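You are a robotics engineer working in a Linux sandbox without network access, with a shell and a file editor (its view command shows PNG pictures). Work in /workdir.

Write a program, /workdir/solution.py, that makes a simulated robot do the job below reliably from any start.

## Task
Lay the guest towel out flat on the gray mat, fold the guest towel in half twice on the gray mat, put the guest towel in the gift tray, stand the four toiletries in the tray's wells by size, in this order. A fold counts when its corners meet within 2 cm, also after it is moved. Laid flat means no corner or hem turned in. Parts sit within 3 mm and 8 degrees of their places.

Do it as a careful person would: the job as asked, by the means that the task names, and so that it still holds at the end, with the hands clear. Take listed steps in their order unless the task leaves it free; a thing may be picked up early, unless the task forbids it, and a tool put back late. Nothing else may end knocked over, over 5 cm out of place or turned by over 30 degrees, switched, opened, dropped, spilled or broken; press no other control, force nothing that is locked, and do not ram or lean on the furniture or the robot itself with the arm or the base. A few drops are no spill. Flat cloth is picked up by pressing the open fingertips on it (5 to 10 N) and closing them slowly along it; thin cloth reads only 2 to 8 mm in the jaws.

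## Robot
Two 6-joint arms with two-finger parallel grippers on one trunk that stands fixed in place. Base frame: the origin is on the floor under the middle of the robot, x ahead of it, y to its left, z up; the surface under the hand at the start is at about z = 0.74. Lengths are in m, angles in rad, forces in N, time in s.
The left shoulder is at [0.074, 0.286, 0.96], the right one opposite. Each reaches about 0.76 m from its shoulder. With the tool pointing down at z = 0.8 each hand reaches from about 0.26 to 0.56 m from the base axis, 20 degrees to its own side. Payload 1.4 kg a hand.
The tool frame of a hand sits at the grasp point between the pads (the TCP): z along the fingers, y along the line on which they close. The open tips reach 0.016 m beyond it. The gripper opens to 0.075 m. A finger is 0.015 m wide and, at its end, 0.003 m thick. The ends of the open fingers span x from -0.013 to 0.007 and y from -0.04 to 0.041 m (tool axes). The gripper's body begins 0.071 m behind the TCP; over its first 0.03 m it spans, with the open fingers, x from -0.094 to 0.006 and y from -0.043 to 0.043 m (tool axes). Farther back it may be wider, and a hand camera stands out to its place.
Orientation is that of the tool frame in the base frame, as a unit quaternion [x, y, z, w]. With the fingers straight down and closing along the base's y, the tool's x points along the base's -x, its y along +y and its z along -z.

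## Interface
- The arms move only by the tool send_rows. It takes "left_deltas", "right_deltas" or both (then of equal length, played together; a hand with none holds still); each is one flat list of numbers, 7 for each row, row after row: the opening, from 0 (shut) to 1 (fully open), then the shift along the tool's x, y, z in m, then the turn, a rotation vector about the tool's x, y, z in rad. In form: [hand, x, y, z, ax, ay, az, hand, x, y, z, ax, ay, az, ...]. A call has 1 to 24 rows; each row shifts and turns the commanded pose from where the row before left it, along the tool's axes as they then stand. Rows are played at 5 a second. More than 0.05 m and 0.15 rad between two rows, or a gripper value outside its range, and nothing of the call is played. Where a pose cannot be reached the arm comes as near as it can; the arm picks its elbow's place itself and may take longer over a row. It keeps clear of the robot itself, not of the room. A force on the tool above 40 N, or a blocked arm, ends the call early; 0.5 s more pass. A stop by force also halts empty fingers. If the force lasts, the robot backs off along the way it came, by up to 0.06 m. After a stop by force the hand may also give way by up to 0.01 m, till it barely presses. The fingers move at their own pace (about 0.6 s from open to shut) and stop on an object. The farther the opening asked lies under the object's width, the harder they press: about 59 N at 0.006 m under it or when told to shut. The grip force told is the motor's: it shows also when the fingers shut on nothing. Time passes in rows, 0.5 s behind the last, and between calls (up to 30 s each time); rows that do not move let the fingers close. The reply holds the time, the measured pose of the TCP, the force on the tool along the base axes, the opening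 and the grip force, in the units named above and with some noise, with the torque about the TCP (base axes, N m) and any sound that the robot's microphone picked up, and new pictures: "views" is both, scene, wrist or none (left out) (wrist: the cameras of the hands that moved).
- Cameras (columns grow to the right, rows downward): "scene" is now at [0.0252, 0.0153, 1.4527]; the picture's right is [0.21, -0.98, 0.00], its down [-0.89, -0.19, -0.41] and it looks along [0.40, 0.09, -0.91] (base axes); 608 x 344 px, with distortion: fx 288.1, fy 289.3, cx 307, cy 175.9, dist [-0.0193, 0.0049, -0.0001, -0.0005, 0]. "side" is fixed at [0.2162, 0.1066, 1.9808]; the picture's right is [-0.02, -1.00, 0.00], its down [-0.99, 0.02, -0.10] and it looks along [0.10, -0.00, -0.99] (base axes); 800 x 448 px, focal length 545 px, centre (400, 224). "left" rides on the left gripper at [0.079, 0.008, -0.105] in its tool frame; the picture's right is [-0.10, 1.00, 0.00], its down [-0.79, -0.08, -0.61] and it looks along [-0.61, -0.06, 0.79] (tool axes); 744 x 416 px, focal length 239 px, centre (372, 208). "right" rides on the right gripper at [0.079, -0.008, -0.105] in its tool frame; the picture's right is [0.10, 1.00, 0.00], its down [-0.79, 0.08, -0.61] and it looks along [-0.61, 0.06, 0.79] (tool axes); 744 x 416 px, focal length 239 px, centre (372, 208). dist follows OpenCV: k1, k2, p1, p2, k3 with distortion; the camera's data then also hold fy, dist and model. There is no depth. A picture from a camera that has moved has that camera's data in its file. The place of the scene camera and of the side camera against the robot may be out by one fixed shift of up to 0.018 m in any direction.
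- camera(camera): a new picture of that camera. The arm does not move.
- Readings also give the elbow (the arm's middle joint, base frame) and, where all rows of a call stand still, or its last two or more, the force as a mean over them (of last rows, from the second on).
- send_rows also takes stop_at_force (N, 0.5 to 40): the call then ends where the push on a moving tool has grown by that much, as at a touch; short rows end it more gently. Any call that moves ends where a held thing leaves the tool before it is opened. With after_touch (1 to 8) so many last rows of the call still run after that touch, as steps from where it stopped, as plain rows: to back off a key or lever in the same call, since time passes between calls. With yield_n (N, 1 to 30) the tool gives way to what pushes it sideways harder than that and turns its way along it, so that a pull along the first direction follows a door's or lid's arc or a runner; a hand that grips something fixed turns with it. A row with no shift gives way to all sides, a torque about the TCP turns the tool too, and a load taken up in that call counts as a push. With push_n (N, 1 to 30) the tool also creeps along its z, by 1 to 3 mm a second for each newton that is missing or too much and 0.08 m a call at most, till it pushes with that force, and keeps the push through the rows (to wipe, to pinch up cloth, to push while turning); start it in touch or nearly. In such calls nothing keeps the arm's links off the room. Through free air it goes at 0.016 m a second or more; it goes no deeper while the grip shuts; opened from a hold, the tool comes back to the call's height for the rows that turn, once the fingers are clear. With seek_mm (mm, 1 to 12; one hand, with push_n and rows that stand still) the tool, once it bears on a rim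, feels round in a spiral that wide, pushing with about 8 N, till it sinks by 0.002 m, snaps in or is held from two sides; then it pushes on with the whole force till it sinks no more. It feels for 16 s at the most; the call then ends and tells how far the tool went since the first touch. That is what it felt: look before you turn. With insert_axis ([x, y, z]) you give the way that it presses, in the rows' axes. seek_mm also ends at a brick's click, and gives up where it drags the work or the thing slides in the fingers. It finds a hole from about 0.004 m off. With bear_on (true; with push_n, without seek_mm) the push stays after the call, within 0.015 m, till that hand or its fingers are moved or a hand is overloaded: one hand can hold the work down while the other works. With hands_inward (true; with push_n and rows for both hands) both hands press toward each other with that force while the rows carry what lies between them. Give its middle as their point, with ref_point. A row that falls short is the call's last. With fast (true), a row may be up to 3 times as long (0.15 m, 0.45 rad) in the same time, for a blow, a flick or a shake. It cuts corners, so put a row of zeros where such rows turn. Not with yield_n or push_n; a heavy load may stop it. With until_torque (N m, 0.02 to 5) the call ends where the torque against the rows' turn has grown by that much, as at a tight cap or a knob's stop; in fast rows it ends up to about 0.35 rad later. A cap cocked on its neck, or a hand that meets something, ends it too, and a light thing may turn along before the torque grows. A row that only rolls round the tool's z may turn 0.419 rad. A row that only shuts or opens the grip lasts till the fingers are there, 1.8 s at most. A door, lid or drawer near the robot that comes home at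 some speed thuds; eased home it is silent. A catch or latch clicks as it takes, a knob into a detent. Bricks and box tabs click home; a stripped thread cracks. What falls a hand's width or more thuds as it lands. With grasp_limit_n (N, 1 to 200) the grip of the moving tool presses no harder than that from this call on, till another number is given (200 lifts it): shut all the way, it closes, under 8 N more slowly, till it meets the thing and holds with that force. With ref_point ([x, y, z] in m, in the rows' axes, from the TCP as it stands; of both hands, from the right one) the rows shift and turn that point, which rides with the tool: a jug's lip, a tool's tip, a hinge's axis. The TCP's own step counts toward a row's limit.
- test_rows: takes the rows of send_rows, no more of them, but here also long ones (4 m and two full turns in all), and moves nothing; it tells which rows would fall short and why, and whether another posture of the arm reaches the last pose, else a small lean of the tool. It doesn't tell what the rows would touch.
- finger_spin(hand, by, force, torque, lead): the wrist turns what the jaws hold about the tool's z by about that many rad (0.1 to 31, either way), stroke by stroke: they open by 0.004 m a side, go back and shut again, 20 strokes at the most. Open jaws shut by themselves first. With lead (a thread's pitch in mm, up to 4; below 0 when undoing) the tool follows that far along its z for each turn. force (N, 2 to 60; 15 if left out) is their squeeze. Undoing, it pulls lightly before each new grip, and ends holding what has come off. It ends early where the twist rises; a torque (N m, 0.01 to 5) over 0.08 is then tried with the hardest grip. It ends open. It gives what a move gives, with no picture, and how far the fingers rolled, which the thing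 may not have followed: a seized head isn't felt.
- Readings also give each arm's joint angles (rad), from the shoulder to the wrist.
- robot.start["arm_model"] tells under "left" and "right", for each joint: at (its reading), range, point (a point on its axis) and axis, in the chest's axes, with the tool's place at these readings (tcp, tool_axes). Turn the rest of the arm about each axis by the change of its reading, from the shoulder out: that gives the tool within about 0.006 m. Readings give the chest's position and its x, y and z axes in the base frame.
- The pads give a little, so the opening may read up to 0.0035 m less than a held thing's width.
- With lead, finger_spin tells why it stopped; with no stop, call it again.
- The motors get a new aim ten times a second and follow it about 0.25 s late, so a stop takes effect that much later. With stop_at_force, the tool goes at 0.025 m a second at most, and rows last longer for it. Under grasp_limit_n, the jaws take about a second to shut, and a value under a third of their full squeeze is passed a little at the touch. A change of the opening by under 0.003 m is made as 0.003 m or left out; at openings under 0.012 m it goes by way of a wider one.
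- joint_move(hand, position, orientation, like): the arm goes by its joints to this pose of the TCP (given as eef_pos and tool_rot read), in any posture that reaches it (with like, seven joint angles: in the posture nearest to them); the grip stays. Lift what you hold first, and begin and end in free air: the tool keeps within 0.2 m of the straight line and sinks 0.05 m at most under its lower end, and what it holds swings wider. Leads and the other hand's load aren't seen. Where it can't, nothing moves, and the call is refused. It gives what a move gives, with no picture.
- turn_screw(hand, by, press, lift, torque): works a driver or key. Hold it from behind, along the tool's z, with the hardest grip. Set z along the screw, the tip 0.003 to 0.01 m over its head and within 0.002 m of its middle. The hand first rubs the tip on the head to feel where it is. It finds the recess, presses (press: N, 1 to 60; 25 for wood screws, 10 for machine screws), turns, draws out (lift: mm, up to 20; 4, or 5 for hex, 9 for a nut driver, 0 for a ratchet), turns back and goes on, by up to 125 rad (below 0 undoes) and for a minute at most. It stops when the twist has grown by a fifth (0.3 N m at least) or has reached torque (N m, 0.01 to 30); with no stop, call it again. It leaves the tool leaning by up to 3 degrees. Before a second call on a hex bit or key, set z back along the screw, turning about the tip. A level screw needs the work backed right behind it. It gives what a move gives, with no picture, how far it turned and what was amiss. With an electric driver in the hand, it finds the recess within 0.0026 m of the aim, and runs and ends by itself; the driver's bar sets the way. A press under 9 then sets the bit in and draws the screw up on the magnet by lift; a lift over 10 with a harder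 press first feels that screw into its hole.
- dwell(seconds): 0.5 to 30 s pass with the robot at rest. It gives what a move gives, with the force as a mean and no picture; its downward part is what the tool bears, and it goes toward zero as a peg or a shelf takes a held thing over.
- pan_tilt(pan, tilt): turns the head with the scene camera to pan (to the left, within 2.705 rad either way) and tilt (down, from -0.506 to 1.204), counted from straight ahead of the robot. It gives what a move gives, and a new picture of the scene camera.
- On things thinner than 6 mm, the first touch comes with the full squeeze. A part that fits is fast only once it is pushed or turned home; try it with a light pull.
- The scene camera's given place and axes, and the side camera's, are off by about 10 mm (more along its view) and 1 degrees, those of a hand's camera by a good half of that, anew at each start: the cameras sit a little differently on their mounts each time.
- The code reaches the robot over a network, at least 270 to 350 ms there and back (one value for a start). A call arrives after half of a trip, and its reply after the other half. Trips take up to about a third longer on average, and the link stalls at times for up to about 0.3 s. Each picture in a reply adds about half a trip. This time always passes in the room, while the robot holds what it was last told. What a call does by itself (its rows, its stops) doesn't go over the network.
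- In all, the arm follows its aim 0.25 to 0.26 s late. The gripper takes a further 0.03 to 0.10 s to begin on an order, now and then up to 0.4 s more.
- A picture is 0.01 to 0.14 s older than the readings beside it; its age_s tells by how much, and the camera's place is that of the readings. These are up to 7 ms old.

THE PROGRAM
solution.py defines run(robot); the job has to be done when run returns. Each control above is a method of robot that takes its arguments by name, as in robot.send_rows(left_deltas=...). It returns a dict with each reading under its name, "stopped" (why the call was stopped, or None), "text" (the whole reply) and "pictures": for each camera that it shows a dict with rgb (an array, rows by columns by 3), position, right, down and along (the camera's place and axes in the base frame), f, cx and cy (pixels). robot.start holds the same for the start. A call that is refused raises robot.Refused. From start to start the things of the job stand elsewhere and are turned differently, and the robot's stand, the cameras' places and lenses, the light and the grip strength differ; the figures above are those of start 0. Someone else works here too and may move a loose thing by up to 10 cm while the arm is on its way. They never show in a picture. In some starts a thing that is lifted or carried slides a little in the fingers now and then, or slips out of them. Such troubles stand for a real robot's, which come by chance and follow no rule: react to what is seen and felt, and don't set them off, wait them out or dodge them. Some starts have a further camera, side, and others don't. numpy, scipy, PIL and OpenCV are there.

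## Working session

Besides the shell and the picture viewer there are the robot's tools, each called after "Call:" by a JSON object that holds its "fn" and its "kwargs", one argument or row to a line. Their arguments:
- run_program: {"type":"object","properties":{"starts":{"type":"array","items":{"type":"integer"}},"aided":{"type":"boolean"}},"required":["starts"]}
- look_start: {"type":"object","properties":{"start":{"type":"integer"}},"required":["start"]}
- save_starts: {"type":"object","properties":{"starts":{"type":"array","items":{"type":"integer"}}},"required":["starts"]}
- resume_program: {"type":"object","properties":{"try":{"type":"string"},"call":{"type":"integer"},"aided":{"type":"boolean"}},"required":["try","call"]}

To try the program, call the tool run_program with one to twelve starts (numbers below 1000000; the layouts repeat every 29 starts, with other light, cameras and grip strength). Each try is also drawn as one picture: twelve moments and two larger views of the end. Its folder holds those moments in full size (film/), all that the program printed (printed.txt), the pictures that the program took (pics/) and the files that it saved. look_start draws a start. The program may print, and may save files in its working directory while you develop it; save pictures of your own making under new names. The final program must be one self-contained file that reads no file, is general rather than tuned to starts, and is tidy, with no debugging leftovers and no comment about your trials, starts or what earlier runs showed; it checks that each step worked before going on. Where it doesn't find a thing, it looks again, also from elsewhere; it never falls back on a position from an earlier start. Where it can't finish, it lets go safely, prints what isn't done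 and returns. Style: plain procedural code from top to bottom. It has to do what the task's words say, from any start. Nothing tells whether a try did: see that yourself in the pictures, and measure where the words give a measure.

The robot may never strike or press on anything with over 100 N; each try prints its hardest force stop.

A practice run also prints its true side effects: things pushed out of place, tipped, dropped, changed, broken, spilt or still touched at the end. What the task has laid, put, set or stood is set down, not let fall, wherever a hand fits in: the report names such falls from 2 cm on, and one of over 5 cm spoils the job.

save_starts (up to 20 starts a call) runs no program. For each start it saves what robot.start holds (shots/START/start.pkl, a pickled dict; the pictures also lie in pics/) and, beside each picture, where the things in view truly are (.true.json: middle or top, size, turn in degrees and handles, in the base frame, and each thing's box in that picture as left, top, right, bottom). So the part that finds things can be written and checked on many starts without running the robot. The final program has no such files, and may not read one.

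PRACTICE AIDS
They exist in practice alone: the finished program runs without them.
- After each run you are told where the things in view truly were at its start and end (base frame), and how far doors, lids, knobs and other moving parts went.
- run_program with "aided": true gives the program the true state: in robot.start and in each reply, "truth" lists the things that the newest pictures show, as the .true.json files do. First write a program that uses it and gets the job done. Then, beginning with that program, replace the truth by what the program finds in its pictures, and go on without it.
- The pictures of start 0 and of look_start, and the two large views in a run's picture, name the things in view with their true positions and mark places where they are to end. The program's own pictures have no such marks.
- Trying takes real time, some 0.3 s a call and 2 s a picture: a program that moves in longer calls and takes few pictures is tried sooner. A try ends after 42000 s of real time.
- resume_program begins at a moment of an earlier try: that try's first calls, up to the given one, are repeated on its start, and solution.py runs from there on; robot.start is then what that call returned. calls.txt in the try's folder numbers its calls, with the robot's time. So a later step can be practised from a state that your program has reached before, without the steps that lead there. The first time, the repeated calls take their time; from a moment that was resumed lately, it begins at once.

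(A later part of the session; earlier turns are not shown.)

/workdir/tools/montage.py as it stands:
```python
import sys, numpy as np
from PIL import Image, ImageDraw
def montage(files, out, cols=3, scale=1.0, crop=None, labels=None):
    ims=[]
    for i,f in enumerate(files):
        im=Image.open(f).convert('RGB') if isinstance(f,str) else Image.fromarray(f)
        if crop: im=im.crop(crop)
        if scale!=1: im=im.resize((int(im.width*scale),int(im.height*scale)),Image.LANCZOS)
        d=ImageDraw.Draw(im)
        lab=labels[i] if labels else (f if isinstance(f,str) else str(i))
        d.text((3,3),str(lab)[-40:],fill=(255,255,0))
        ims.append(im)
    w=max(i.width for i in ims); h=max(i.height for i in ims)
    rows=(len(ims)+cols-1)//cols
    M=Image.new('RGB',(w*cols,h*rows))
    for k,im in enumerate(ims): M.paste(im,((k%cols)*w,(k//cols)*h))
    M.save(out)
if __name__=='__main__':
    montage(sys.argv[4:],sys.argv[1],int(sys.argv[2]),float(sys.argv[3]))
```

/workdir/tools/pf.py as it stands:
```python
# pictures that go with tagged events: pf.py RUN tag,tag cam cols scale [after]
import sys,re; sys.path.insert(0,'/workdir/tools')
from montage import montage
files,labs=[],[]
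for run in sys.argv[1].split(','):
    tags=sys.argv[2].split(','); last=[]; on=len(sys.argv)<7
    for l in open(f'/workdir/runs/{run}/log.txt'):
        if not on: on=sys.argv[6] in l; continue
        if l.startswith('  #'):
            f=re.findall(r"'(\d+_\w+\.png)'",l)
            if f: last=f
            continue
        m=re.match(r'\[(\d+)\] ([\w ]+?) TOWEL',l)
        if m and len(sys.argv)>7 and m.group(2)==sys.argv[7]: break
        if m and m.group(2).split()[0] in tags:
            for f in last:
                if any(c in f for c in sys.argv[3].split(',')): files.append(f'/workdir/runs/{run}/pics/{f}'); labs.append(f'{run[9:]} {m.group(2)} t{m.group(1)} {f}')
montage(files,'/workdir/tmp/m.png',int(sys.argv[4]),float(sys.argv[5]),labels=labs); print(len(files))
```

```bash
cd /workdir; python tools/ev.py 025 1; python tools/ev.py 025 hover,pinned,opened,lifted,fold2,nipped,lifted4,over4,after
```

```text
747 {'glide': 0.006, 'from2': 0.04, 'depth2': 0.035, 'depth3': 0.055, 'drag': 0.03}
   r W/F 15.3/6.9 15.1/3.8 12.7/5.7 12.8/4.0 12.5/3.5 drag(-0.5 +0.0) open(+0.7 +0.6 0.7) lift(+0.7 +0.6 0.6)
   l W/F 14.7/7.2 15.0/4.3 13.3/5.8 12.9/3.8 12.6/3.6 drag(-0.2 +0.0) open(+0.3 +0.0 1.0) lift(+0.5 +0.0 0.8)
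841 {'glide': 0.015, 'from2': 0.03, 'depth2': 0.035, 'depth3': 0.055, 'drag': 0.03}
   r W/F 15.8/7.6 14.4/4.6 12.7/5.9 12.9/3.6 13.1/3.8 13.2/3.8 13.2/3.8 drag(+0.0 +0.6) open(-0.5 +0.5 0.9) lift(-0.5 +0.6 0.7)
   l W/F 14.7/7.4 14.7/4.6 13.0/6.1 12.9/3.9 12.9/3.5 12.9/3.5 13.1/3.7 drag(+0.0 -0.1) open(-4.7 -0.1 0.4) lift(-1.8 +0.1 1.4)
999 {'glide': 0.006, 'from2': 0.03, 'depth2': 0.035, 'depth3': 0.045, 'drag': 0.01}
   r W/F 15.9/7.1 14.3/4.1 12.8/5.1 12.7/4.0 12.6/3.7 drag(+0.3 +0.2) open(+0.1 +0.0 0.6) lift(+0.1 +0.0 0.6)
   l W/F 14.9/7.3 15.1/4.6 13.6/5.9 13.2/3.7 13.1/3.7 13.0/3.5 drag(-0.1 +0.0) open(-0.4 -0.2 1.2) lift(+0.1 -0.3 0.7)
1035 {'glide': 0.015, 'from2': 0.03, 'depth2': 0.035, 'depth3': 0.045, 'drag': 0.03}
   r W/F 15.6/7.3 13.7/4.3 12.3/5.5 12.2/4.1 12.7/3.9 12.6/4.0 drag(-1.4 +0.1) open(+1.9 +1.0 0.6) lift(+1.9 +0.9 0.6)
   l W/F 14.1/7.4 15.2/4.5 13.6/6.0 13.1/3.8 13.1/3.6 13.1/3.6 13.1/3.7 drag(+0.0 -0.1) open(-0.6 +0.9 1.3) lift(-0.4 +0.9 0.4)
747 {'glide': 0.006, 'from2': 0.04, 'depth2': 0.035, 'depth3': 0.055, 'drag': 0.03}
   hover        (+3.9 +0.3 0.2) (+3.9 +0.7 1.0) (-3.2 -0.4 7.2) (-4.5 -0.6 6.1) span 8.5 at 41.6 42.6 top 9.4 #122
   hover        (+3.2 +0.0 0.2) (+3.2 +0.4 1.0) (-2.7 -0.1 8.1) (-3.8 -0.3 6.7) span 7.0 at 41.9 43.3 top 10.2 #123
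   hover        (+3.0 -0.1 0.2) (+3.0 +0.3 1.0) (-2.7 +0.1 6.4) (-3.5 -0.2 4.6) span 6.5 at 42.0 44.4 top 8.5 #125
   hover        (+3.1 -0.1 0.2) (+3.1 +0.3 1.0) (-2.7 +0.0 6.5) (-3.5 -0.3 4.7) span 6.6 at 42.2 45.3 top 8.4 #126
   hover        (+3.1 -0.1 0.2) (+3.1 +0.3 1.0) (-2.6 +0.0 6.4) (-3.5 -0.2 4.6) span 6.5 at 42.2 46.1 top 8.4 #127
   hover        (+3.0 -0.1 0.2) (+3.0 +0.2 1.0) (-2.7 +0.0 6.5) (-3.5 -0.1 4.7) span 6.5 at 42.2 47.0 top 8.6 #128
   pinned       (+3.2 -0.1 0.2) (+3.2 +0.4 1.1) (-2.9 -0.1 4.0) (-3.6 -0.3 2.5) span 6.8 at 42.2 46.7 top 6.9 #129
   opened       (+1.7 +0.0 0.2) (+1.7 +0.5 1.0) (+0.7 +0.2 4.5) (-4.1 -0.7 4.9) span 5.9 at 42.2 48.3 top 4.9 #130
   lifted       (+0.4 -0.4 0.2) (+0.4 +0.1 0.8) (+1.1 -0.1 1.5) (-1.8 +0.4 3.1) span 2.9 at 42.6 49.7 top 4.3 #131
   fold2        (+0.4 -0.4 0.2) (+0.4 +0.1 0.8) (+1.1 -0.1 1.5) (-1.8 +0.4 3.1) span 2.9 at 42.6 49.7 top 4.3 #133
   nipped       (+0.3 -0.4 0.2) (+0.4 +0.1 0.8) (+1.1 -0.1 1.5) (-1.9 +0.4 3.1) span 3.0 at 42.6 49.4 top 4.5 #141
   lifted4      (-2.6 -0.7 8.8) (-0.9 -0.4 9.8) (+1.5 +0.2 11.7) (+2.1 +0.9 15.2) span 5.0 at 44.1 50.4 top 28.4 #142
   over4        (+3.4 -2.0 1.7) (-0.4 -0.3 5.4) (-1.3 +0.7 8.0) (-1.6 +1.5 12.7) span 6.1 at 62.5 -13.1 top 22.4 #144
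   pinned       (+2.5 +1.3 1.7) (+1.3 +1.7 2.3) (-1.4 +0.3 2.0) (-2.3 -3.3 3.4) span 6.6 at 58.2 -11.8 top 8.6 #149
   opened       (+2.4 +1.4 1.7) (+1.2 +1.7 2.2) (-1.5 +0.4 2.1) (-2.3 -3.6 3.5) span 6.9 at 58.1 -11.8 top 6.9 #150
   lifted       (+2.5 +1.5 1.7) (+1.2 +1.6 2.2) (-1.4 +0.5 2.1) (-2.2 -3.5 3.6) span 6.9 at 58.0 -11.8 top 6.8 #151
   after tray   (+2.5 +1.5 1.7) (+1.2 +1.6 2.2) (-1.4 +0.5 2.1) (-2.2 -3.5 3.6) span 6.9 at 58.0 -11.8 top 6.8 #153
   after all    (+2.5 +1.5 1.7) (+1.2 +1.6 2.2) (-1.4 +0.5 2.1) (-2.2 -3.5 3.6) span 6.9 at 58.0 -11.8 top 6.8 #188
841 {'glide': 0.015, 'from2': 0.03, 'depth2': 0.035, 'depth3': 0.055, 'drag': 0.03}
   hover        (+3.9 +1.2 0.3) (+3.9 -0.7 1.8) (-3.6 -0.2 7.0) (-4.2 -0.4 5.7) span 8.3 at 45.1 47.0 top 7.2 #111
   hover        (+3.1 +1.1 0.3) (+3.1 -0.8 1.8) (-3.0 +0.0 7.6) (-3.3 -0.3 6.3) span 6.6 at 45.2 47.8 top 7.9 #112
   hover        (+2.3 +0.7 0.3) (+2.3 -1.1 1.8) (-2.3 +0.4 6.3) (-2.3 +0.1 5.0) span 4.8 at 45.6 48.7 top 6.6 #114
   hover        (+2.4 +0.8 0.3) (+2.4 -1.0 1.8) (-2.4 +0.3 6.3) (-2.3 -0.0 4.9) span 5.0 at 45.5 48.6 top 6.6 #115
   pinned       (+2.1 +0.7 0.2) (+2.0 -1.0 1.5) (-2.1 +0.3 3.4) (-2.0 +0.0 2.1) span 4.3 at 45.6 48.3 top 5.4 #116
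   opened       (+1.3 +0.7 0.2) (+1.3 -0.9 1.6) (-0.3 +0.4 3.4) (-2.1 -0.2 3.9) span 3.5 at 45.8 48.3 top 4.5 #117
   lifted       (+0.5 +0.0 0.3) (+0.8 -1.5 1.0) (+0.5 +0.1 0.9) (-1.9 +1.3 1.1) span 3.9 at 46.5 49.1 top 3.6 #118
   fold2        (+0.5 +0.0 0.3) (+0.8 -1.5 1.0) (+0.5 +0.1 0.9) (-1.9 +1.3 1.1) span 3.9 at 46.5 49.1 top 3.6 #120
   nipped       (+0.6 +0.0 0.2) (+0.9 -1.5 0.8) (+0.8 +0.0 0.9) (-2.4 +1.5 0.9) span 4.5 at 46.6 48.6 top 4.3 #128
   lifted4      (-2.2 +0.0 10.3) (-0.4 -1.1 11.6) (+0.9 -0.2 12.5) (+1.9 +1.4 16.7) span 4.3 at 49.2 51.1 top 29.5 #129
   over4        (+1.0 -2.7 4.5) (+0.1 +1.0 6.2) (+0.2 +0.8 7.5) (-1.3 +1.0 11.7) span 4.3 at 52.0 -16.2 top 23.0 #131
   pinned       (-0.2 +0.8 3.4) (+1.0 +1.2 3.2) (+0.6 +0.5 3.5) (-1.3 -2.4 4.0) span 4.3 at 45.7 -15.9 top 8.3 #136
   opened       (-0.2 +0.7 3.4) (+1.0 +1.1 3.2) (+0.6 +0.4 3.5) (-1.4 -2.4 4.0) span 4.2 at 45.8 -15.9 top 6.8 #137
   lifted       (-0.2 +0.7 3.4) (+1.0 +1.1 3.2) (+0.6 +0.4 3.5) (-1.4 -2.4 4.0) span 4.2 at 45.8 -15.9 top 5.1 #138
   after tray   (-0.2 +0.7 3.4) (+1.0 +1.1 3.2) (+0.6 +0.4 3.5) (-1.4 -2.4 4.0) span 4.2 at 45.8 -15.9 top 5.1 #140
   after all    (-0.2 +0.7 3.4) (+1.0 +1.1 3.2) (+0.6 +0.4 3.5) (-1.4 -2.4 4.0) span 4.2 at 45.8 -15.9 top 5.1 #174
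999 {'glide': 0.006, 'from2': 0.03, 'depth2': 0.035, 'depth3': 0.045, 'drag': 0.01}
   hover        (+4.5 -0.5 0.3) (+4.2 -0.4 1.1) (-4.0 +0.7 6.1) (-4.6 +0.3 4.9) span 9.1 at 41.9 46.7 top 7.1 #104
   hover        (+3.5 -0.6 0.3) (+3.2 -0.5 1.1) (-3.1 +0.7 6.6) (-3.5 +0.4 5.3) span 7.1 at 42.0 47.7 top 7.9 #105
   hover        (+3.5 -0.7 0.3) (+3.2 -0.6 1.0) (-3.3 +0.8 4.9) (-3.3 +0.5 3.4) span 7.0 at 42.0 49.7 top 6.3 #107
   hover        (+3.6 -0.7 0.3) (+3.3 -0.6 1.0) (-3.5 +0.8 5.1) (-3.5 +0.4 3.6) span 7.3 at 42.0 49.6 top 6.6 #108
   pinned       (+3.5 +0.1 0.2) (+3.2 +0.2 1.0) (-3.1 +0.1 2.6) (-3.5 -0.3 1.5) span 7.0 at 42.2 49.2 top 5.5 #109
   opened       (+2.0 +0.2 0.2) (+1.8 +0.4 0.9) (+1.0 -0.1 3.7) (-4.9 -0.4 2.2) span 6.9 at 42.5 50.2 top 4.5 #110
   lifted       (+0.3 +0.0 0.2) (+0.1 +0.1 1.0) (+0.8 -0.5 1.8) (-1.1 +0.3 2.6) span 2.1 at 42.8 52.0 top 4.0 #111
   fold2        (+0.3 +0.0 0.2) (+0.1 +0.1 1.0) (+0.8 -0.5 1.8) (-1.1 +0.3 2.6) span 2.1 at 42.8 52.0 top 4.0 #113
   nipped       (+0.3 +0.0 0.2) (+0.1 +0.1 1.0) (+0.7 -0.5 1.7) (-1.2 +0.4 2.6) span 2.1 at 43.1 51.1 top 3.9 #121
   lifted4      (-1.0 -0.5 6.3) (-1.2 -0.8 8.3) (+1.1 -0.1 10.2) (+1.2 +1.3 13.4) span 3.3 at 44.6 53.9 top 26.8 #122
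   over4        (+1.4 -1.9 1.7) (+1.1 -0.9 3.9) (-0.4 +1.2 6.1) (-2.0 +1.7 10.2) span 5.0 at 51.1 -10.2 top 22.6 #124
   pinned       (+0.5 +0.7 1.8) (+0.8 +0.5 2.4) (+0.0 +0.7 3.1) (-1.5 -1.9 3.7) span 3.3 at 47.9 -8.9 top 5.9 #129
   opened       (+0.5 +0.7 1.8) (+0.8 +0.5 2.4) (+0.0 +0.7 3.0) (-1.5 -1.9 3.7) span 3.3 at 47.9 -8.9 top 5.4 #130
   lifted       (+0.5 +0.7 1.8) (+0.8 +0.5 2.4) (+0.0 +0.7 3.1) (-1.5 -1.9 3.7) span 3.3 at 47.9 -8.9 top 5.3 #131
   after tray   (+0.5 +0.7 1.8) (+0.8 +0.5 2.4) (+0.0 +0.7 3.1) (-1.5 -1.9 3.7) span 3.3 at 47.9 -8.9 top 5.3 #133
   after all    (+0.5 +0.7 1.8) (+0.8 +0.5 2.4) (+0.0 +0.7 3.1) (-1.5 -1.9 3.7) span 3.3 at 47.9 -8.9 top 5.3 #175
1035 {'glide': 0.015, 'from2': 0.03, 'depth2': 0.035, 'depth3': 0.045, 'drag': 0.03}
   hover        (+2.9 +1.1 0.2) (+3.7 +0.9 0.6) (-2.8 +0.1 7.5) (-3.7 -2.1 4.8) span 8.0 at 47.5 51.3 top 7.5 #138
   hover        (+2.5 +0.8 0.2) (+3.3 +0.5 0.7) (-2.7 +0.5 8.1) (-3.0 -1.9 5.2) span 6.7 at 47.9 51.7 top 8.1 #139
   hover        (+1.5 +0.5 0.2) (+2.3 +0.2 0.7) (-2.1 +0.8 7.2) (-1.7 -1.5 4.2) span 4.4 at 48.2 52.9 top 7.2 #141
   hover        (+1.7 +0.6 0.2) (+2.5 +0.3 0.6) (-2.4 +0.8 7.1) (-1.9 -1.6 4.1) span 4.9 at 48.1 52.7 top 7.1 #142
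   pinned       (+1.2 +0.6 0.2) (+2.1 +0.4 0.8) (-1.9 +0.6 4.5) (-1.5 -1.7 1.5) span 4.1 at 48.3 52.2 top 5.7 #143
   opened       (+0.1 +0.6 0.2) (+0.9 +0.4 0.7) (+1.4 +0.8 1.4) (-2.4 -1.8 1.6) span 4.6 at 48.4 52.2 top 4.5 #144
   lifted       (-0.9 +0.2 0.2) (-0.1 -0.1 0.6) (+0.4 +1.0 1.3) (+0.6 -1.0 2.3) span 2.0 at 49.1 53.8 top 4.0 #145
   fold2        (-0.9 +0.2 0.2) (-0.1 -0.1 0.6) (+0.4 +1.0 1.3) (+0.6 -1.0 2.4) span 2.0 at 49.1 53.8 top 4.0 #147
   nipped       (-0.9 +0.1 0.2) (-0.0 -0.1 0.6) (+0.4 +1.0 1.3) (+0.6 -1.0 2.3) span 2.0 at 49.0 53.7 top 4.2 #155
   lifted4      (-3.1 -1.5 7.7) (+0.1 -0.3 7.7) (+1.2 +1.5 8.7) (+1.9 +0.2 10.1) span 5.3 at 49.2 52.4 top 26.0 #156
   over4        (+2.0 -3.8 2.1) (+0.2 -1.2 3.6) (-1.6 +2.3 3.7) (-0.5 +2.8 5.3) span 7.1 at 62.0 -8.7 top 20.2 #158
   pinned       (+0.8 -1.0 1.7) (+0.2 +0.8 1.7) (-0.9 +0.5 2.6) (-0.2 -0.4 3.7) span 2.2 at 55.7 -8.3 top 6.5 #163
   opened       (+0.8 -1.0 1.7) (+0.3 +0.8 1.7) (-0.8 +0.5 2.6) (-0.2 -0.4 3.6) span 2.1 at 55.7 -8.4 top 6.4 #164
   lifted       (+0.8 -0.7 1.7) (+0.2 +0.9 1.7) (-0.8 +0.5 2.7) (-0.1 -0.6 3.7) span 2.0 at 55.4 -8.4 top 6.4 #165
   after tray   (+0.8 -0.7 1.7) (+0.2 +0.9 1.7) (-0.8 +0.5 2.7) (-0.1 -0.6 3.7) span 2.0 at 55.4 -8.4 top 6.4 #167
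   after all    (+0.8 -0.8 1.7) (+0.2 +0.8 1.7) (-0.8 +0.5 2.7) (-0.1 -0.5 3.7) span 2.0 at 55.5 -8.4 top 6.4 #193
```

```bash
cd /workdir; python tools/ev.py 019 lifted,fold2,moved,lifted4,hung2,after 2>&1 | cut -c1-200 | head -60; ls tmp/src_ctx*; grep -n "def middle\|def second_fold" -A22 tmp/src_ctx6/i_fold.py 2>/dev/null | head -70
```

```text
86 {'wide': 0.045, 'depth1': 0.043, 'glide': 0.0, 'from2': 0.045, 'from3': 0.05, 'depth2'
   fold2        (+1.2 -0.2 0.7) (-0.7 +1.6 1.3) (-1.1 -1.2 0.2) (+0.6 -0.1 0.2) span 2.9 at 40.4 48.7 top 3.8 #104
   lifted4      (+1.9 -2.6 6.1) (+1.5 +1.2 9.4) (-2.5 +0.7 5.1) (-1.1 +0.6 5.5) span 5.5 at 41.6 49.5 top 25.7 #112
   moved        (+2.0 -2.6 1.4) (-0.4 +0.5 1.3) (-1.6 +0.9 0.2) (+0.2 +1.3 0.4) span 5.0 at 40.2 49.0 top 3.5 #122
   lifted4      (-0.1 -1.8 20.1) (-0.9 +1.2 24.0) (-0.3 +0.3 18.8) (+1.2 +0.2 21.0) span 3.1 at 40.2 32.7 top 26.0 #129
   moved        (+1.9 -1.9 2.4) (+1.1 +0.5 5.9) (-3.8 +0.7 1.7) (+0.7 +0.6 3.5) span 6.3 at 54.7 9.8 top 6.5 #141
111 {'wide': 0.045, 'depth1': 0.05, 'glide': 0.012, 'from2': 0.05, 'from3': 0.05, 'depth2'
   fold2        (-1.6 +1.8 0.2) (-0.1 +0.9 1.0) (+1.9 -0.5 1.0) (-0.3 -2.0 1.7) span 4.2 at 40.3 65.8 top 3.5 #129
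   lifted4      (-0.7 +1.5 20.1) (+0.2 +1.0 20.1) (+1.5 -0.9 19.9) (-1.2 -1.7 21.4) span 3.3 at 43.5 53.4 top 23.8 #134
   moved        (+1.4 +1.8 1.7) (+0.7 +0.2 1.8) (-0.9 -1.5 1.7) (-1.3 -0.4 4.3) span 4.0 at 35.8 14.5 top 5.8 #147
118 {'wide': 0.045, 'depth1': 0.043, 'glide': 0.0, 'from2': 0.06, 'from3': 0.05, 'depth2':
   fold2        (+1.3 -1.6 0.3) (+1.6 -0.9 1.3) (-2.3 +2.0 0.2) (-0.5 +0.6 0.5) span 5.1 at 39.2 40.6 top 3.4 #111
   lifted4      (-0.1 -1.3 22.4) (+0.4 -0.7 23.8) (-0.1 +1.5 20.2) (-0.1 +0.5 21.1) span 2.8 at 41.6 24.4 top 25.9 #119
   moved        (+1.2 +3.0 3.5) (+0.2 -3.7 4.5) (-0.5 -1.4 1.7) (-0.8 +2.0 3.5) span 6.8 at 55.7 -8.2 top 7.5 #141
149 {'wide': 0.045, 'depth1': 0.05, 'glide': 0.0, 'from2': 0.045, 'from3': 0.05, 'depth2':
   fold2        (+2.0 -0.3 0.7) (-0.4 -0.3 3.0) (-2.5 +1.8 0.2) (+0.9 -1.1 0.3) span 5.0 at 39.6 43.5 top 4.0 #112
   lifted4      (+1.0 -0.1 19.9) (-0.1 -0.2 22.7) (-0.4 +1.4 20.9) (-0.3 -1.0 18.7) span 2.5 at 40.4 29.4 top 25.5 #119
   moved        (+0.5 -0.4 1.7) (+2.0 -0.1 5.2) (-0.2 +1.2 2.1) (-2.5 -0.7 1.7) span 4.5 at 44.3 5.3 top 6.8 #132
191 {'wide': 0.045, 'depth1': 0.043, 'glide': 0.012, 'from2': 0.05, 'from3': 0.05, 'depth2
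   fold2        (-0.8 +0.9 0.2) (+0.1 +0.8 0.6) (+0.9 +0.4 1.6) (-0.3 -2.1 3.5) span 3.0 at 46.5 47.7 top 4.4 #98
   lifted4      (-1.4 +0.8 6.5) (-0.8 -0.2 7.3) (+0.7 +0.1 7.3) (+1.5 -0.8 9.7) span 3.3 at 47.4 49.1 top 25.6 #106
   moved        (-0.7 +1.4 0.3) (+0.2 +0.1 0.8) (+1.2 -0.2 1.6) (-0.7 -1.2 2.7) span 2.6 at 44.7 49.4 top 4.6 #117
   lifted4      (+1.6 +0.4 20.3) (+0.4 -0.2 21.1) (-0.4 +0.3 21.8) (-1.4 -0.4 24.1) span 3.1 at 45.1 34.5 top 24.4 #125
   moved        (-0.7 -0.5 2.8) (-0.1 +1.2 4.3) (-0.1 +0.9 5.3) (+1.0 -1.5 5.7) span 2.9 at 60.9 -7.8 top 6.4 #137
209 {'wide': 0.045, 'depth1': 0.05, 'glide': 0.0, 'from2': 0.06, 'from3': 0.05, 'depth2':
   fold2        (+1.7 -0.7 0.7) (+1.5 -0.3 1.9) (-4.1 +1.8 0.2) (+0.8 -0.8 0.2) span 6.3 at 46.7 35.9 top 3.2 #108
   lifted4      (+1.1 -1.7 20.1) (+1.5 -1.1 22.7) (-2.6 +3.2 18.6) (+0.0 -0.4 18.8) span 6.1 at 43.3 24.7 top 24.5 #115
   moved        (-0.1 +0.5 3.5) (+0.3 +0.2 4.7) (+0.9 -0.6 1.7) (-1.0 -0.1 3.0) span 2.0 at 59.7 -7.3 top 6.7 #128
275 {'wide': 0.045, 'depth1': 0.05, 'glide': 0.012, 'from2': 0.05, 'from3': 0.05, 'depth2'
   fold2        (-0.1 +1.4 0.3) (+0.3 -0.5 0.9) (+1.0 -0.9 1.4) (-1.2 +0.1 2.3) span 2.5 at 42.6 57.0 top 4.2 #112
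   lifted4      (-0.5 +1.0 18.2) (+0.2 -0.6 19.4) (+0.6 -0.6 19.9) (-0.4 +0.3 21.8) span 1.9 at 42.2 42.8 top 24.9 #118
   moved        (-1.3 +0.9 0.4) (+0.9 -0.8 0.7) (+1.1 -0.8 1.2) (-0.9 +0.7 1.8) span 2.9 at 44.0 57.8 top 4.0 #130
   lifted4      (+1.7 +0.1 21.3) (-0.4 -0.5 22.1) (-0.4 -0.0 22.6) (-0.8 +0.5 26.8) span 2.5 at 40.9 41.7 top 26.8 #138
   moved        (+1.7 -1.8 1.7) (+0.8 +0.9 1.7) (-0.2 +0.9 2.0) (-2.4 +0.0 4.5) span 4.5 at 55.3 -1.1 top 5.5 #150
309 {'wide': 0.045, 'depth1': 0.043, 'glide': 0.0, 'from2': 0.06, 'from3': 0.05, 'depth2':
   fold2        (-0.2 -0.2 0.8) (+0.1 -1.6 1.8) (-2.2 +2.8 0.2) (+2.4 -1.0 0.2) span 5.9 at 42.0 41.9 top 4.0 #112
   lifted4      (+0.3 -0.9 7.1) (+1.2 -0.7 8.6) (-1.8 +3.4 6.3) (+0.4 -1.7 3.4) span 5.6 at 40.2 44.4 top 25.3 #120
   moved        (-0.4 -0.8 1.2) (-1.1 -0.2 2.1) (-0.9 +4.3 0.3) (+2.4 -3.2 0.2) span 8.2 at 38.5 43.6 top 3.8 #131
341 {'wide': 0.045, 'depth1': 0.05, 'glide': 0.0, 'from2': 0.045, 'from3': 0.05, 'depth2':
   fold2        (+1.0 -0.7 0.7) (+1.6 -0.6 1.5) (-2.5 +1.9 0.2) (+0.0 -0.7 0.3) span 4.8 at 41.7 36.1 top 3.4 #127
   lifted4      (+0.2 -0.8 22.0) (+0.8 -0.8 22.6) (-0.8 +1.9 23.4) (-0.3 -0.5 21.8) span 3.1 at 41.0 22.8 top 25.8 #134
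   moved        (-0.8 -0.7 1.7) (-0.3 -1.7 1.7) (+1.9 +1.6 2.6) (-0.7 +0.8 1.7) span 4.0 at 47.6 1.5 top 5.6 #147
369 {'wide': 0.045, 'depth1': 0.043, 'glide': 0.012, 'from2': 0.05, 'from3': 0.05, 'depth2
   fold2        (+1.8 +3.5 0.2) (+1.9 -5.6 2.0) (-0.6 -2.0 1.9) (-3.1 +4.0 1.0) span 10.8 at 42.0 61.1 top 4.6 #137
tmp/src_ctx7:
a_base.py
b_move.py
c_see.py
d_survey.py
dev.py
e_tray.py
f_hand.py
g_towel.py
h_cloth.py
i_fold.py
j_things.py
k_wells.py
old
x2.py
x3.py
x4.py
x5.py
x6.py
x7.py
x8.py
x9.py
xp.py

tmp/src_ctx9:
a_base.py
b_move.py
c_see.py
d_survey.py
dev.py
e_tray.py
f_hand.py
g_towel.py
h_cloth.py
i_fold.py
j_things.py
k_wells.py
l_main.py
x10.py
x2.py
x3.py
x4.py
x5.py
x6.py
x7.py
x8.py
x9.py
xp.py
```

```bash
cd /workdir; python tools/summ.py 018 | cut -c1-230; python tools/summ.py 019 | cut -c1-150; python tools/ev.py 024 fold2,after | cut -c1-150
```

```text
22 v0 L31 l5.3 L47 (C-) (BC) (-A) (AB) l4.2 L47 (BC) r4.6 l5.3 sw:16 h1:36 h2:33 L98 FLAT r4.9 l6.8 F1 0.6 1.8 l5.3 fold2 2.0/2.2 l8.7 moved 2.9/3.0
53 v1 L31 l5.5 L65 (BC) (C-) (-C) (AB) l4.9 L55 (CB) r4.9 l5.5 h1:32 sn:27 h2:35 L86 (CB) r2.9 l7.5 h1:33 sw:28 h2:36 L91
71 v2 L31 l3.6 L64 (BC) r3.8 l4.0 h1:23 sw:24 h2:24 L89 (BC) r4.8 l6.4 h1:37 sn:30 h2:37 L100 FLAT r3.0 l3.8 F1 0.7 1.5 l7.8 fold2 3.0/3.4
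108 v3 L31 l3.2 L44 (C-) r3.4 l6.1 h1:24 sn:22 h2:22 L81 (-C) (C-) (-A) (A-) FORCE#52 l3.2 MISS L28 (--) (-A) (A-) (--) l3.1 L38 (--) r5.0 l6.8 h1:20 sn:23 h2:22 L60
121 v4 L31 l4.9 L71 (BC) r4.9 l4.0 sw:21 h1:21 h2:21 L85 (BC) r4.7 l4.9 h1:23 sn:26 h2:23 L89 (BC) r5.2 l5.0 h1:36 sw:23 h2:35 L99 FLAT r4.7 l5.2 F1 0.5 1.6
173 v5 L31 l4.8 L46 (C-) (AC) (-A) (AB) l5.6 L44 (AD) r2.2 l5.6 h1:35 sn:34 h2:35 L99 FLAT r5.2 l4.4 F1 1.7 4.5 l7.0 fold2 4.3/6.3 l8.1 moved 15.0/15.1
176 v6 L31 l5.0 L65 (BC) r5.0 l5.3 h1:22 sw:24 h2:23 L86 (BC) r5.0 l4.0 h1:36 sn:33 h2:35 L100 FLAT r4.5 l5.3 F1 0.4 2.5 l6.5 fold2 3.0/4.1
220 v7 L31 l3.7 L67 (BC) (C-) (-A) (AB) l4.0 MISS L28 (-A) (A-) (A-) (--) l2.5 MISS L23 (-C) (-A) (-A) (CA) l6.3 MISS L23 (-C) (C-) (-A) (CA) l3.3 L37 (-A) (-A) (CA) (CA) l4.2 L37
240 v8 L31 l4.3 L69 (BC) r2.7 l5.1 sw:21 h1:22 h2:22 L79 (BC) r3.6 l4.9 h1:23 sn:23 h2:23 L86 (BC) r2.4 l3.9 h1:23 sw:23 h2:23 L88
273 v9 L31 FORCE#14 l4.4 L51 (BC) (C-) (AC) (-A) l4.8 L41 (DA) r7.0 l5.2 h1:36 sn:35 h2:35 L93 (DA) r3.3 l4.1 h1:35 sw:33 h2:35 L95
294 v10 L31 l3.2 L61 (BC) r2.8 l5.3 h1:21 sw:23 h2:21 L83 (BC) r6.2 l2.8 h1:29 sn:25 h2:25 L91 (BC) r3.2 l7.1 sw:20 h1:36 h2:35 L100 FLAT r5.2 l6.6 F1 0.9 1.2
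339 v11 L31 l3.6 L66 (BC) r6.8 l5.0 h1:29 sn:26 h2:26 L96 (BC) r4.0 l6.1 sw:23 h1:37 h2:35 L99 FLAT r5.0 l4.7 F1 1.4 2.8 l6.8 fold2 3.5/4.4 l7.2 moved 12.2/12.2
41 v1 L31 l5.2 L60 (B-) (-A) (B-) (-A) l2.6 L55 (--) r4.1 l0.0 l3.2 h1:31 L85 (-B) (CB) (A-) (-C) l3.8 L47 (BC) r4.9 l5.2 h1:21 L80
86 v2 L31 l5.1 L64 (-A) (--) (B-) (-A) l4.6 L63 (CB) r3.4 l5.3 h1:36 L99 FLAT r3.6 l4.0 F1 1.0 1.2 l8.9 fold2 2.9/3.1 l8.9 moved 5.0/5.2 l13.9 moved 6
111 v3 L31 l3.4 L64 (BC) (-A) (-A) (C-) l2.9 L73 (CB) r4.3 l4.8 h1:33 L97 (CB) r4.6 l2.9 h1:37 L100 FLAT r8.3 l6.1 F1 1.7 2.8 l6.9 fold2 4.2/4.3 l16.8
118 v4 L31 l4.8 L74 (BC) r4.5 l5.1 h1:27 L87 (BC) r4.8 l5.1 h1:37 L100 FLAT r5.4 l4.8 F1 0.3 0.6 l8.6 fold2 5.1/5.1 l11.5 moved 6.8/6.8
149 v5 L31 l4.6 L68 (BC) r2.9 l5.1 h1:22 L86 (BC) r4.6 l3.2 h1:38 L100 FLAT r4.5 l8.0 F1 0.4 0.6 l8.3 fold2 5.0/5.0 l40.6 moved 4.5/5.7
191 v6 L31 l2.7 L67 (BC) r5.1 l0.0 l2.3 h1:36 L100 FLAT r7.0 l6.6 F1 0.9 3.1 l7.4 fold2 3.0/4.5 l10.9 moved 2.6/3.5 l9.7 FORCE#135 moved 2.9/3.5
209 v7 L31 l5.5 L64 (BC) r4.1 l5.3 h1:21 L87 (BC) r6.1 l3.8 h1:33 L100 FLAT r7.4 l10.0 F1 0.6 1.6 l7.7 fold2 6.3/6.3 l15.4 moved 2.0/3.2
241 v8 L31 l4.8 L71 (BC) r5.5 l5.1 h1:20 L76 (BC) r5.7 l5.6 h1:21 L77 (BC) r7.5 l3.9 h1:22 L87
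275 v9 L31 l5.4 L66 (BC) r2.9 l5.4 h1:22 L83 (BC) r5.0 l4.0 h1:37 L100 FLAT r6.5 l4.0 F1 0.9 2.5 l9.0 fold2 2.5/2.8 l15.1 moved 2.9/3.0 l10.4 moved 4.
309 v10 L31 l4.9 L75 (BC) r6.1 l5.3 h1:20 L84 (BC) r3.0 l6.1 h1:33 L100 FLAT r4.2 l6.8 F1 1.1 3.4 l8.0 fold2 5.9/5.9 l9.5 moved 8.2/8.2
341 v11 L31 l3.9 L63 (BC) r5.3 MISS L63 (BC) r4.1 l5.3 h1:30 L85 (BC) r5.1 l6.2 h1:36 L98 FLAT r7.6 l6.2 F1 0.3 0.6 l9.4 fold2 4.8/5.0 l40.3 moved 4.0
369 v0 L31 l3.4 L55 (BC) (AC) r5.4 l4.4 h1:19 L39 (AC) r4.2 l4.0 h1:19 L44 (CB) r4.8 l3.0 h1:37 L99 FLAT r4.8 l8.2 F1 6.3 8.5 l12.2 fold2 10.8/10.9
350 {'glide': {'right': 0, 'left': 0}, 'from2': 0.04, 'depth2': 0.035, 'ops': ('v', 'b5',
   fold2        (+0.1 +0.3 0.3) (+0.0 -0.1 0.9) (+0.9 -0.3 1.5) (-1.2 +0.0 2.0) span 2.1 at 45.4 58.5 top 4.0 #121
   after v      (+0.0 +0.3 0.2) (-0.1 -0.2 0.8) (+0.9 -0.3 1.1) (-0.9 +0.2 2.1) span 1.9 at 45.3 58.4 top 4.0 #130
   after b5     (-0.1 +1.1 0.2) (-0.1 -0.3 0.9) (+1.0 -0.8 1.1) (-0.7 +0.2 2.2) span 2.2 at 45.9 58.4 top 4.8 #146
381 {'glide': {'right': 0.012, 'left': 0.012}, 'from2': 0.04, 'depth2': 0.035, 'ops': ('fl
   fold2        (+0.7 -0.0 0.2) (+1.2 -1.8 1.1) (-0.2 +1.2 0.4) (-1.6 +0.7 1.8) span 3.8 at 45.6 58.1 top 3.6 #123
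   after flat   (+0.6 -0.3 0.2) (+1.3 -1.6 0.8) (-0.2 +1.2 0.4) (-1.6 +0.8 1.7) span 3.8 at 46.2 53.9 top 3.5 #132
   after b9     (-1.2 +0.0 0.2) (+1.2 -1.8 0.5) (+0.6 +0.8 0.2) (-0.7 +0.9 1.2) span 3.3 at 44.1 53.3 top 4.8 #149
412 {'glide': {'right': 0.022, 'left': 0.008}, 'from2': 0.04, 'depth2': 0.035, 'ops': ('sc
474 {'glide': {'right': 0.012, 'left': 0.012}, 'from2': 0.06, 'depth2': 0.035, 'ops': ('v'
507 {'glide': {'right': 0.022, 'left': 0.008}, 'from2': 0.06, 'depth2': 0.035, 'ops': ('fl
   fold2        (+0.4 +0.5 0.2) (+1.1 -0.3 1.0) (+0.6 -0.5 1.5) (-2.1 +0.5 2.7) span 3.3 at 42.8 58.2 top 4.4 #123
   after flat   (+0.3 +0.3 0.2) (+0.8 -0.5 0.9) (+0.5 -0.6 1.5) (-1.6 +0.7 2.2) span 2.7 at 42.6 53.2 top 4.3 #132
   after b9     (+0.7 -0.3 0.2) (+0.9 -0.4 0.9) (+0.3 -0.2 1.3) (-1.9 +1.0 2.1) span 3.1 at 43.0 53.2 top 4.2 #148
570 {'glide': {'right': 0.012, 'left': 0.012}, 'from2': 0.04, 'depth2': 0.026, 'ops': ('b5
   fold2        (+0.6 +0.0 0.2) (+0.8 -1.3 0.8) (+0.4 +0.0 1.4) (-1.8 +1.2 2.5) span 3.6 at 48.1 55.9 top 3.8 #123
   after b5     (-1.1 -0.6 0.2) (+0.9 -1.0 1.1) (+1.1 +0.2 1.1) (-0.8 +1.4 1.0) span 2.9 at 46.2 55.4 top 5.1 #140
   after v      (-0.6 -1.0 0.2) (+0.6 -0.9 0.9) (+0.9 +0.1 0.7) (-0.9 +1.7 1.0) span 3.0 at 43.7 53.5 top 5.1 #149
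602 {'glide': {'right': 0.022, 'left': 0.008}, 'from2': 0.04, 'depth2': 0.026, 'ops': ('v'
   fold2        (+0.7 +0.4 0.3) (+1.0 -2.1 0.8) (+0.3 -0.5 1.2) (-2.1 +2.0 0.5) span 5.1 at 45.5 48.8 top 3.9 #122
   after v      (+0.5 +0.2 0.5) (+1.1 -2.0 0.9) (+0.5 -0.4 1.0) (-2.0 +2.3 0.7) span 5.4 at 45.1 48.6 top 3.7 #131
   after b5     (+0.5 -4.1 0.2) (+0.0 -0.7 0.2) (+0.9 +0.7 0.3) (-1.5 +4.0 0.5) span 8.3 at 42.4 49.1 top 4.8 #148
633 {'glide': {'right': 0, 'left': 0}, 'from2': 0.06, 'depth2': 0.026, 'ops': ('flat', 'b9
   fold2        (+1.2 -0.2 0.2) (+1.2 -1.2 1.1) (-0.4 +0.4 1.2) (-2.0 +1.0 1.6) span 4.0 at 48.8 62.6 top 4.1 #121
   after flat   (+1.2 -0.4 0.2) (+1.2 -1.3 1.2) (-0.3 +0.5 1.2) (-2.1 +1.1 1.5) span 4.1 at 47.5 59.0 top 4.0 #129
   after b9     (+0.6 -0.3 1.1) (+1.4 -1.5 2.5) (-0.1 +0.6 1.8) (-1.9 +1.3 0.9) span 4.3 at 47.5 58.3 top 4.3 #146
665 {'glide': {'right': 0.012, 'left': 0.012}, 'from2': 0.06, 'depth2': 0.026, 'ops': ('sc
   fold2        (+0.2 +0.1 0.2) (+1.0 -1.2 0.8) (+0.4 +0.1 1.1) (-1.8 +1.1 1.1) span 3.6 at 48.8 58.2 top 4.0 #122
   after scoop  (+0.1 -0.3 0.2) (+1.0 -1.4 0.7) (+0.7 +0.2 1.0) (-1.9 +1.4 1.1) span 4.0 at 49.5 58.4 top 3.8 #131
   after b7     (+0.6 -0.2 0.2) (+0.9 -1.5 0.7) (+0.7 +0.2 0.9) (-2.3 +1.5 1.5) span 4.3 at 50.1 58.4 top 4.0 #147
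695 {'glide': {'right': 0.022, 'left': 0.008}, 'from2': 0.06, 'depth2': 0.026, 'ops': ('b5
   fold2        (+1.3 -0.5 0.2) (+1.1 -0.4 0.8) (-0.0 +0.2 1.1) (-2.2 +0.7 1.9) span 3.7 at 51.6 66.3 top 4.3 #120
   after b5     (-0.1 -0.7 0.2) (+1.5 -0.7 0.6) (+0.4 +0.3 1.1) (-1.9 +1.0 1.9) span 3.8 at 51.4 65.9 top 4.0 #154
```

```bash
cd /workdir; python tools/pf.py 025_start747,025_start841,025_start999,025_start1035 pinned,opened,lifted left 3 0.7 fold2 fold2 2>&1 | tail -1; python tools/pf.py 025_start747,025_start841,025_start999,025_start1035 pinned,opened,lifted left 3 0.7 fold1 fold2
```

```text
12
12
```

View /workdir/tmp/m.png

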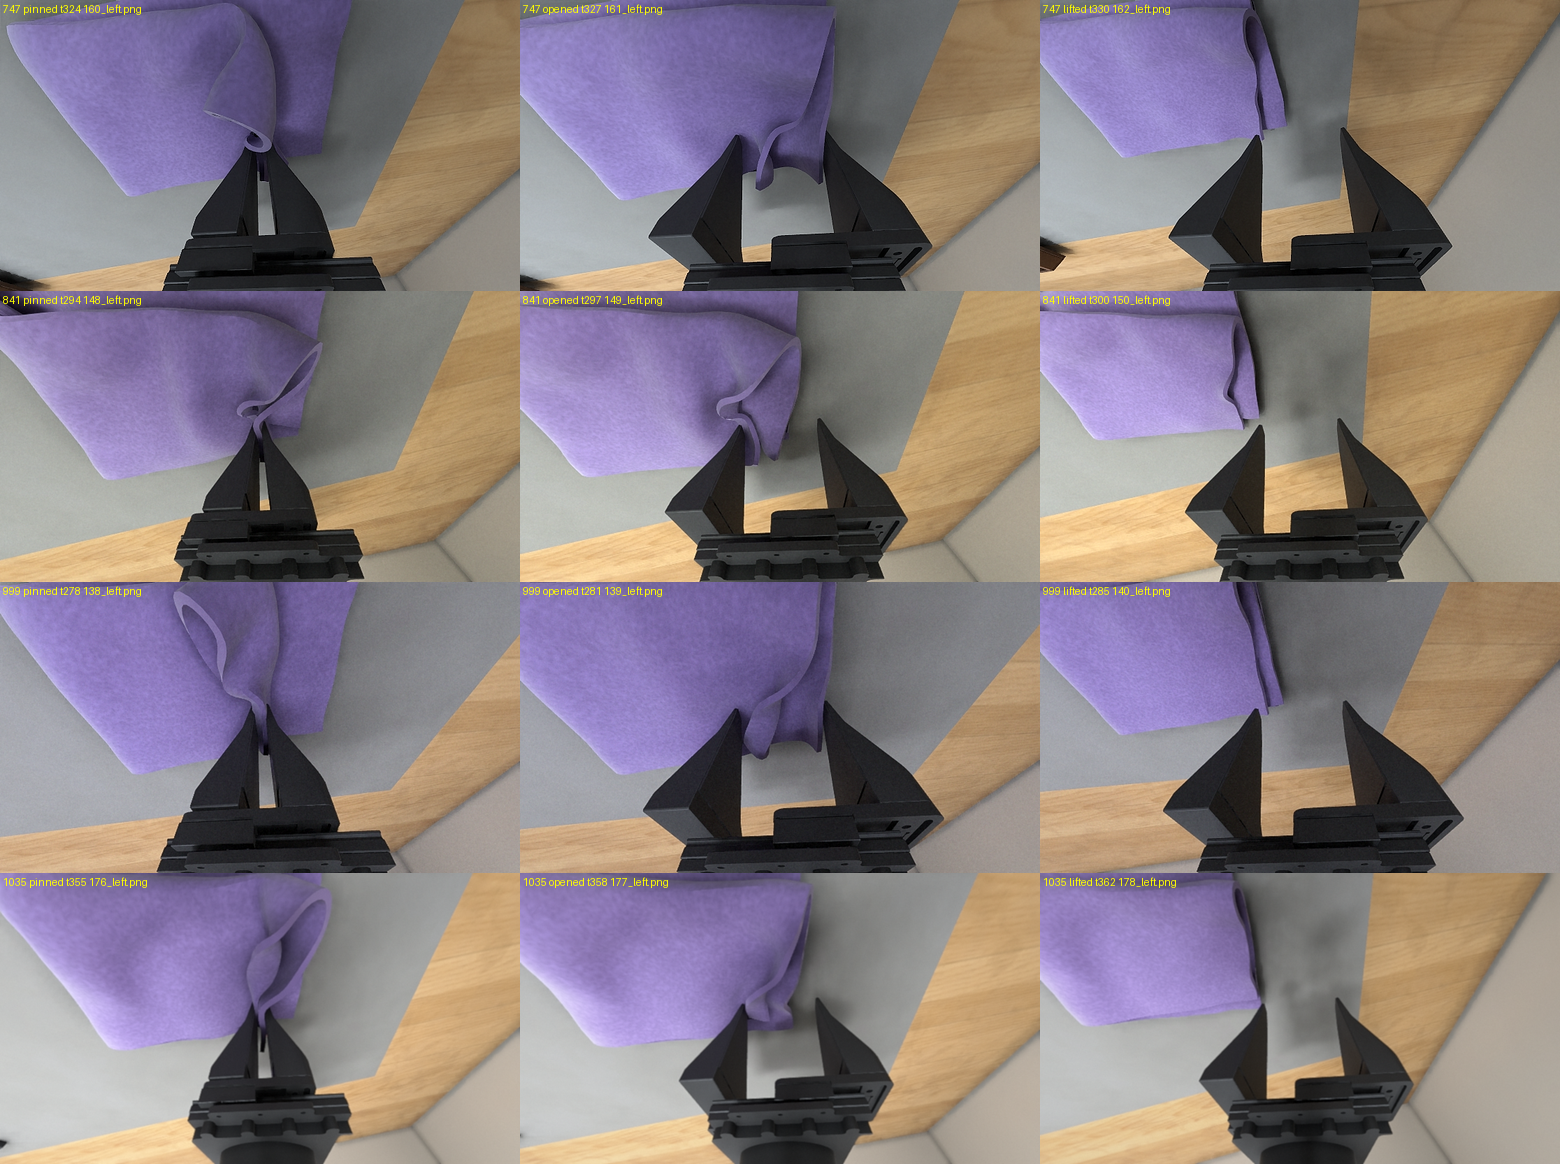

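```bash
cd /workdir; grep -E 'TOWEL' runs/024_start350/log.txt | head -5 | cut -c1-230; python tools/looks.py 024,025 2 1
```

```text
[14] look TOWEL [[0.403, 0.538, 0.743], [0.375, 0.382, 0.743], [0.344, 0.329, 0.743], [0.457, 0.526, 0.787]] open 0.31 top 0.799 edges [0.158 0.061 0.231 0.071] diag [0.217 0.171]
[57] look TOWEL [[0.522, 0.515, 0.744], [0.337, 0.43, 0.743], [0.355, 0.142, 0.755], [0.475, 0.327, 0.752]] open 0.68 top 0.781 edges [0.204 0.289 0.221 0.194] diag [0.409 0.172]
[95] hung1 TOWEL [[0.392, 0.508, 0.794], [0.353, 0.506, 1.026], [0.345, 0.15, 1.029], [0.426, 0.343, 0.939]] open 0.19 top 1.053 edges [0.235 0.356 0.228 0.222] diag [0.431 0.199]
[118] look TOWEL [[0.5, 0.503, 0.744], [0.247, 0.496, 0.743], [0.243, 0.14, 0.764], [0.403, 0.33, 0.752]] open 0.83 top 0.771 edges [0.253 0.357 0.249 0.198] diag [0.445 0.228]
[156] hung1 TOWEL [[0.367, 0.526, 0.795], [0.354, 0.507, 1.028], [0.343, 0.142, 1.026], [0.337, 0.16, 0.774]] open 0.08 top 1.043 edges [0.234 0.365 0.253 0.368] diag [0.449 0.43 ]
```

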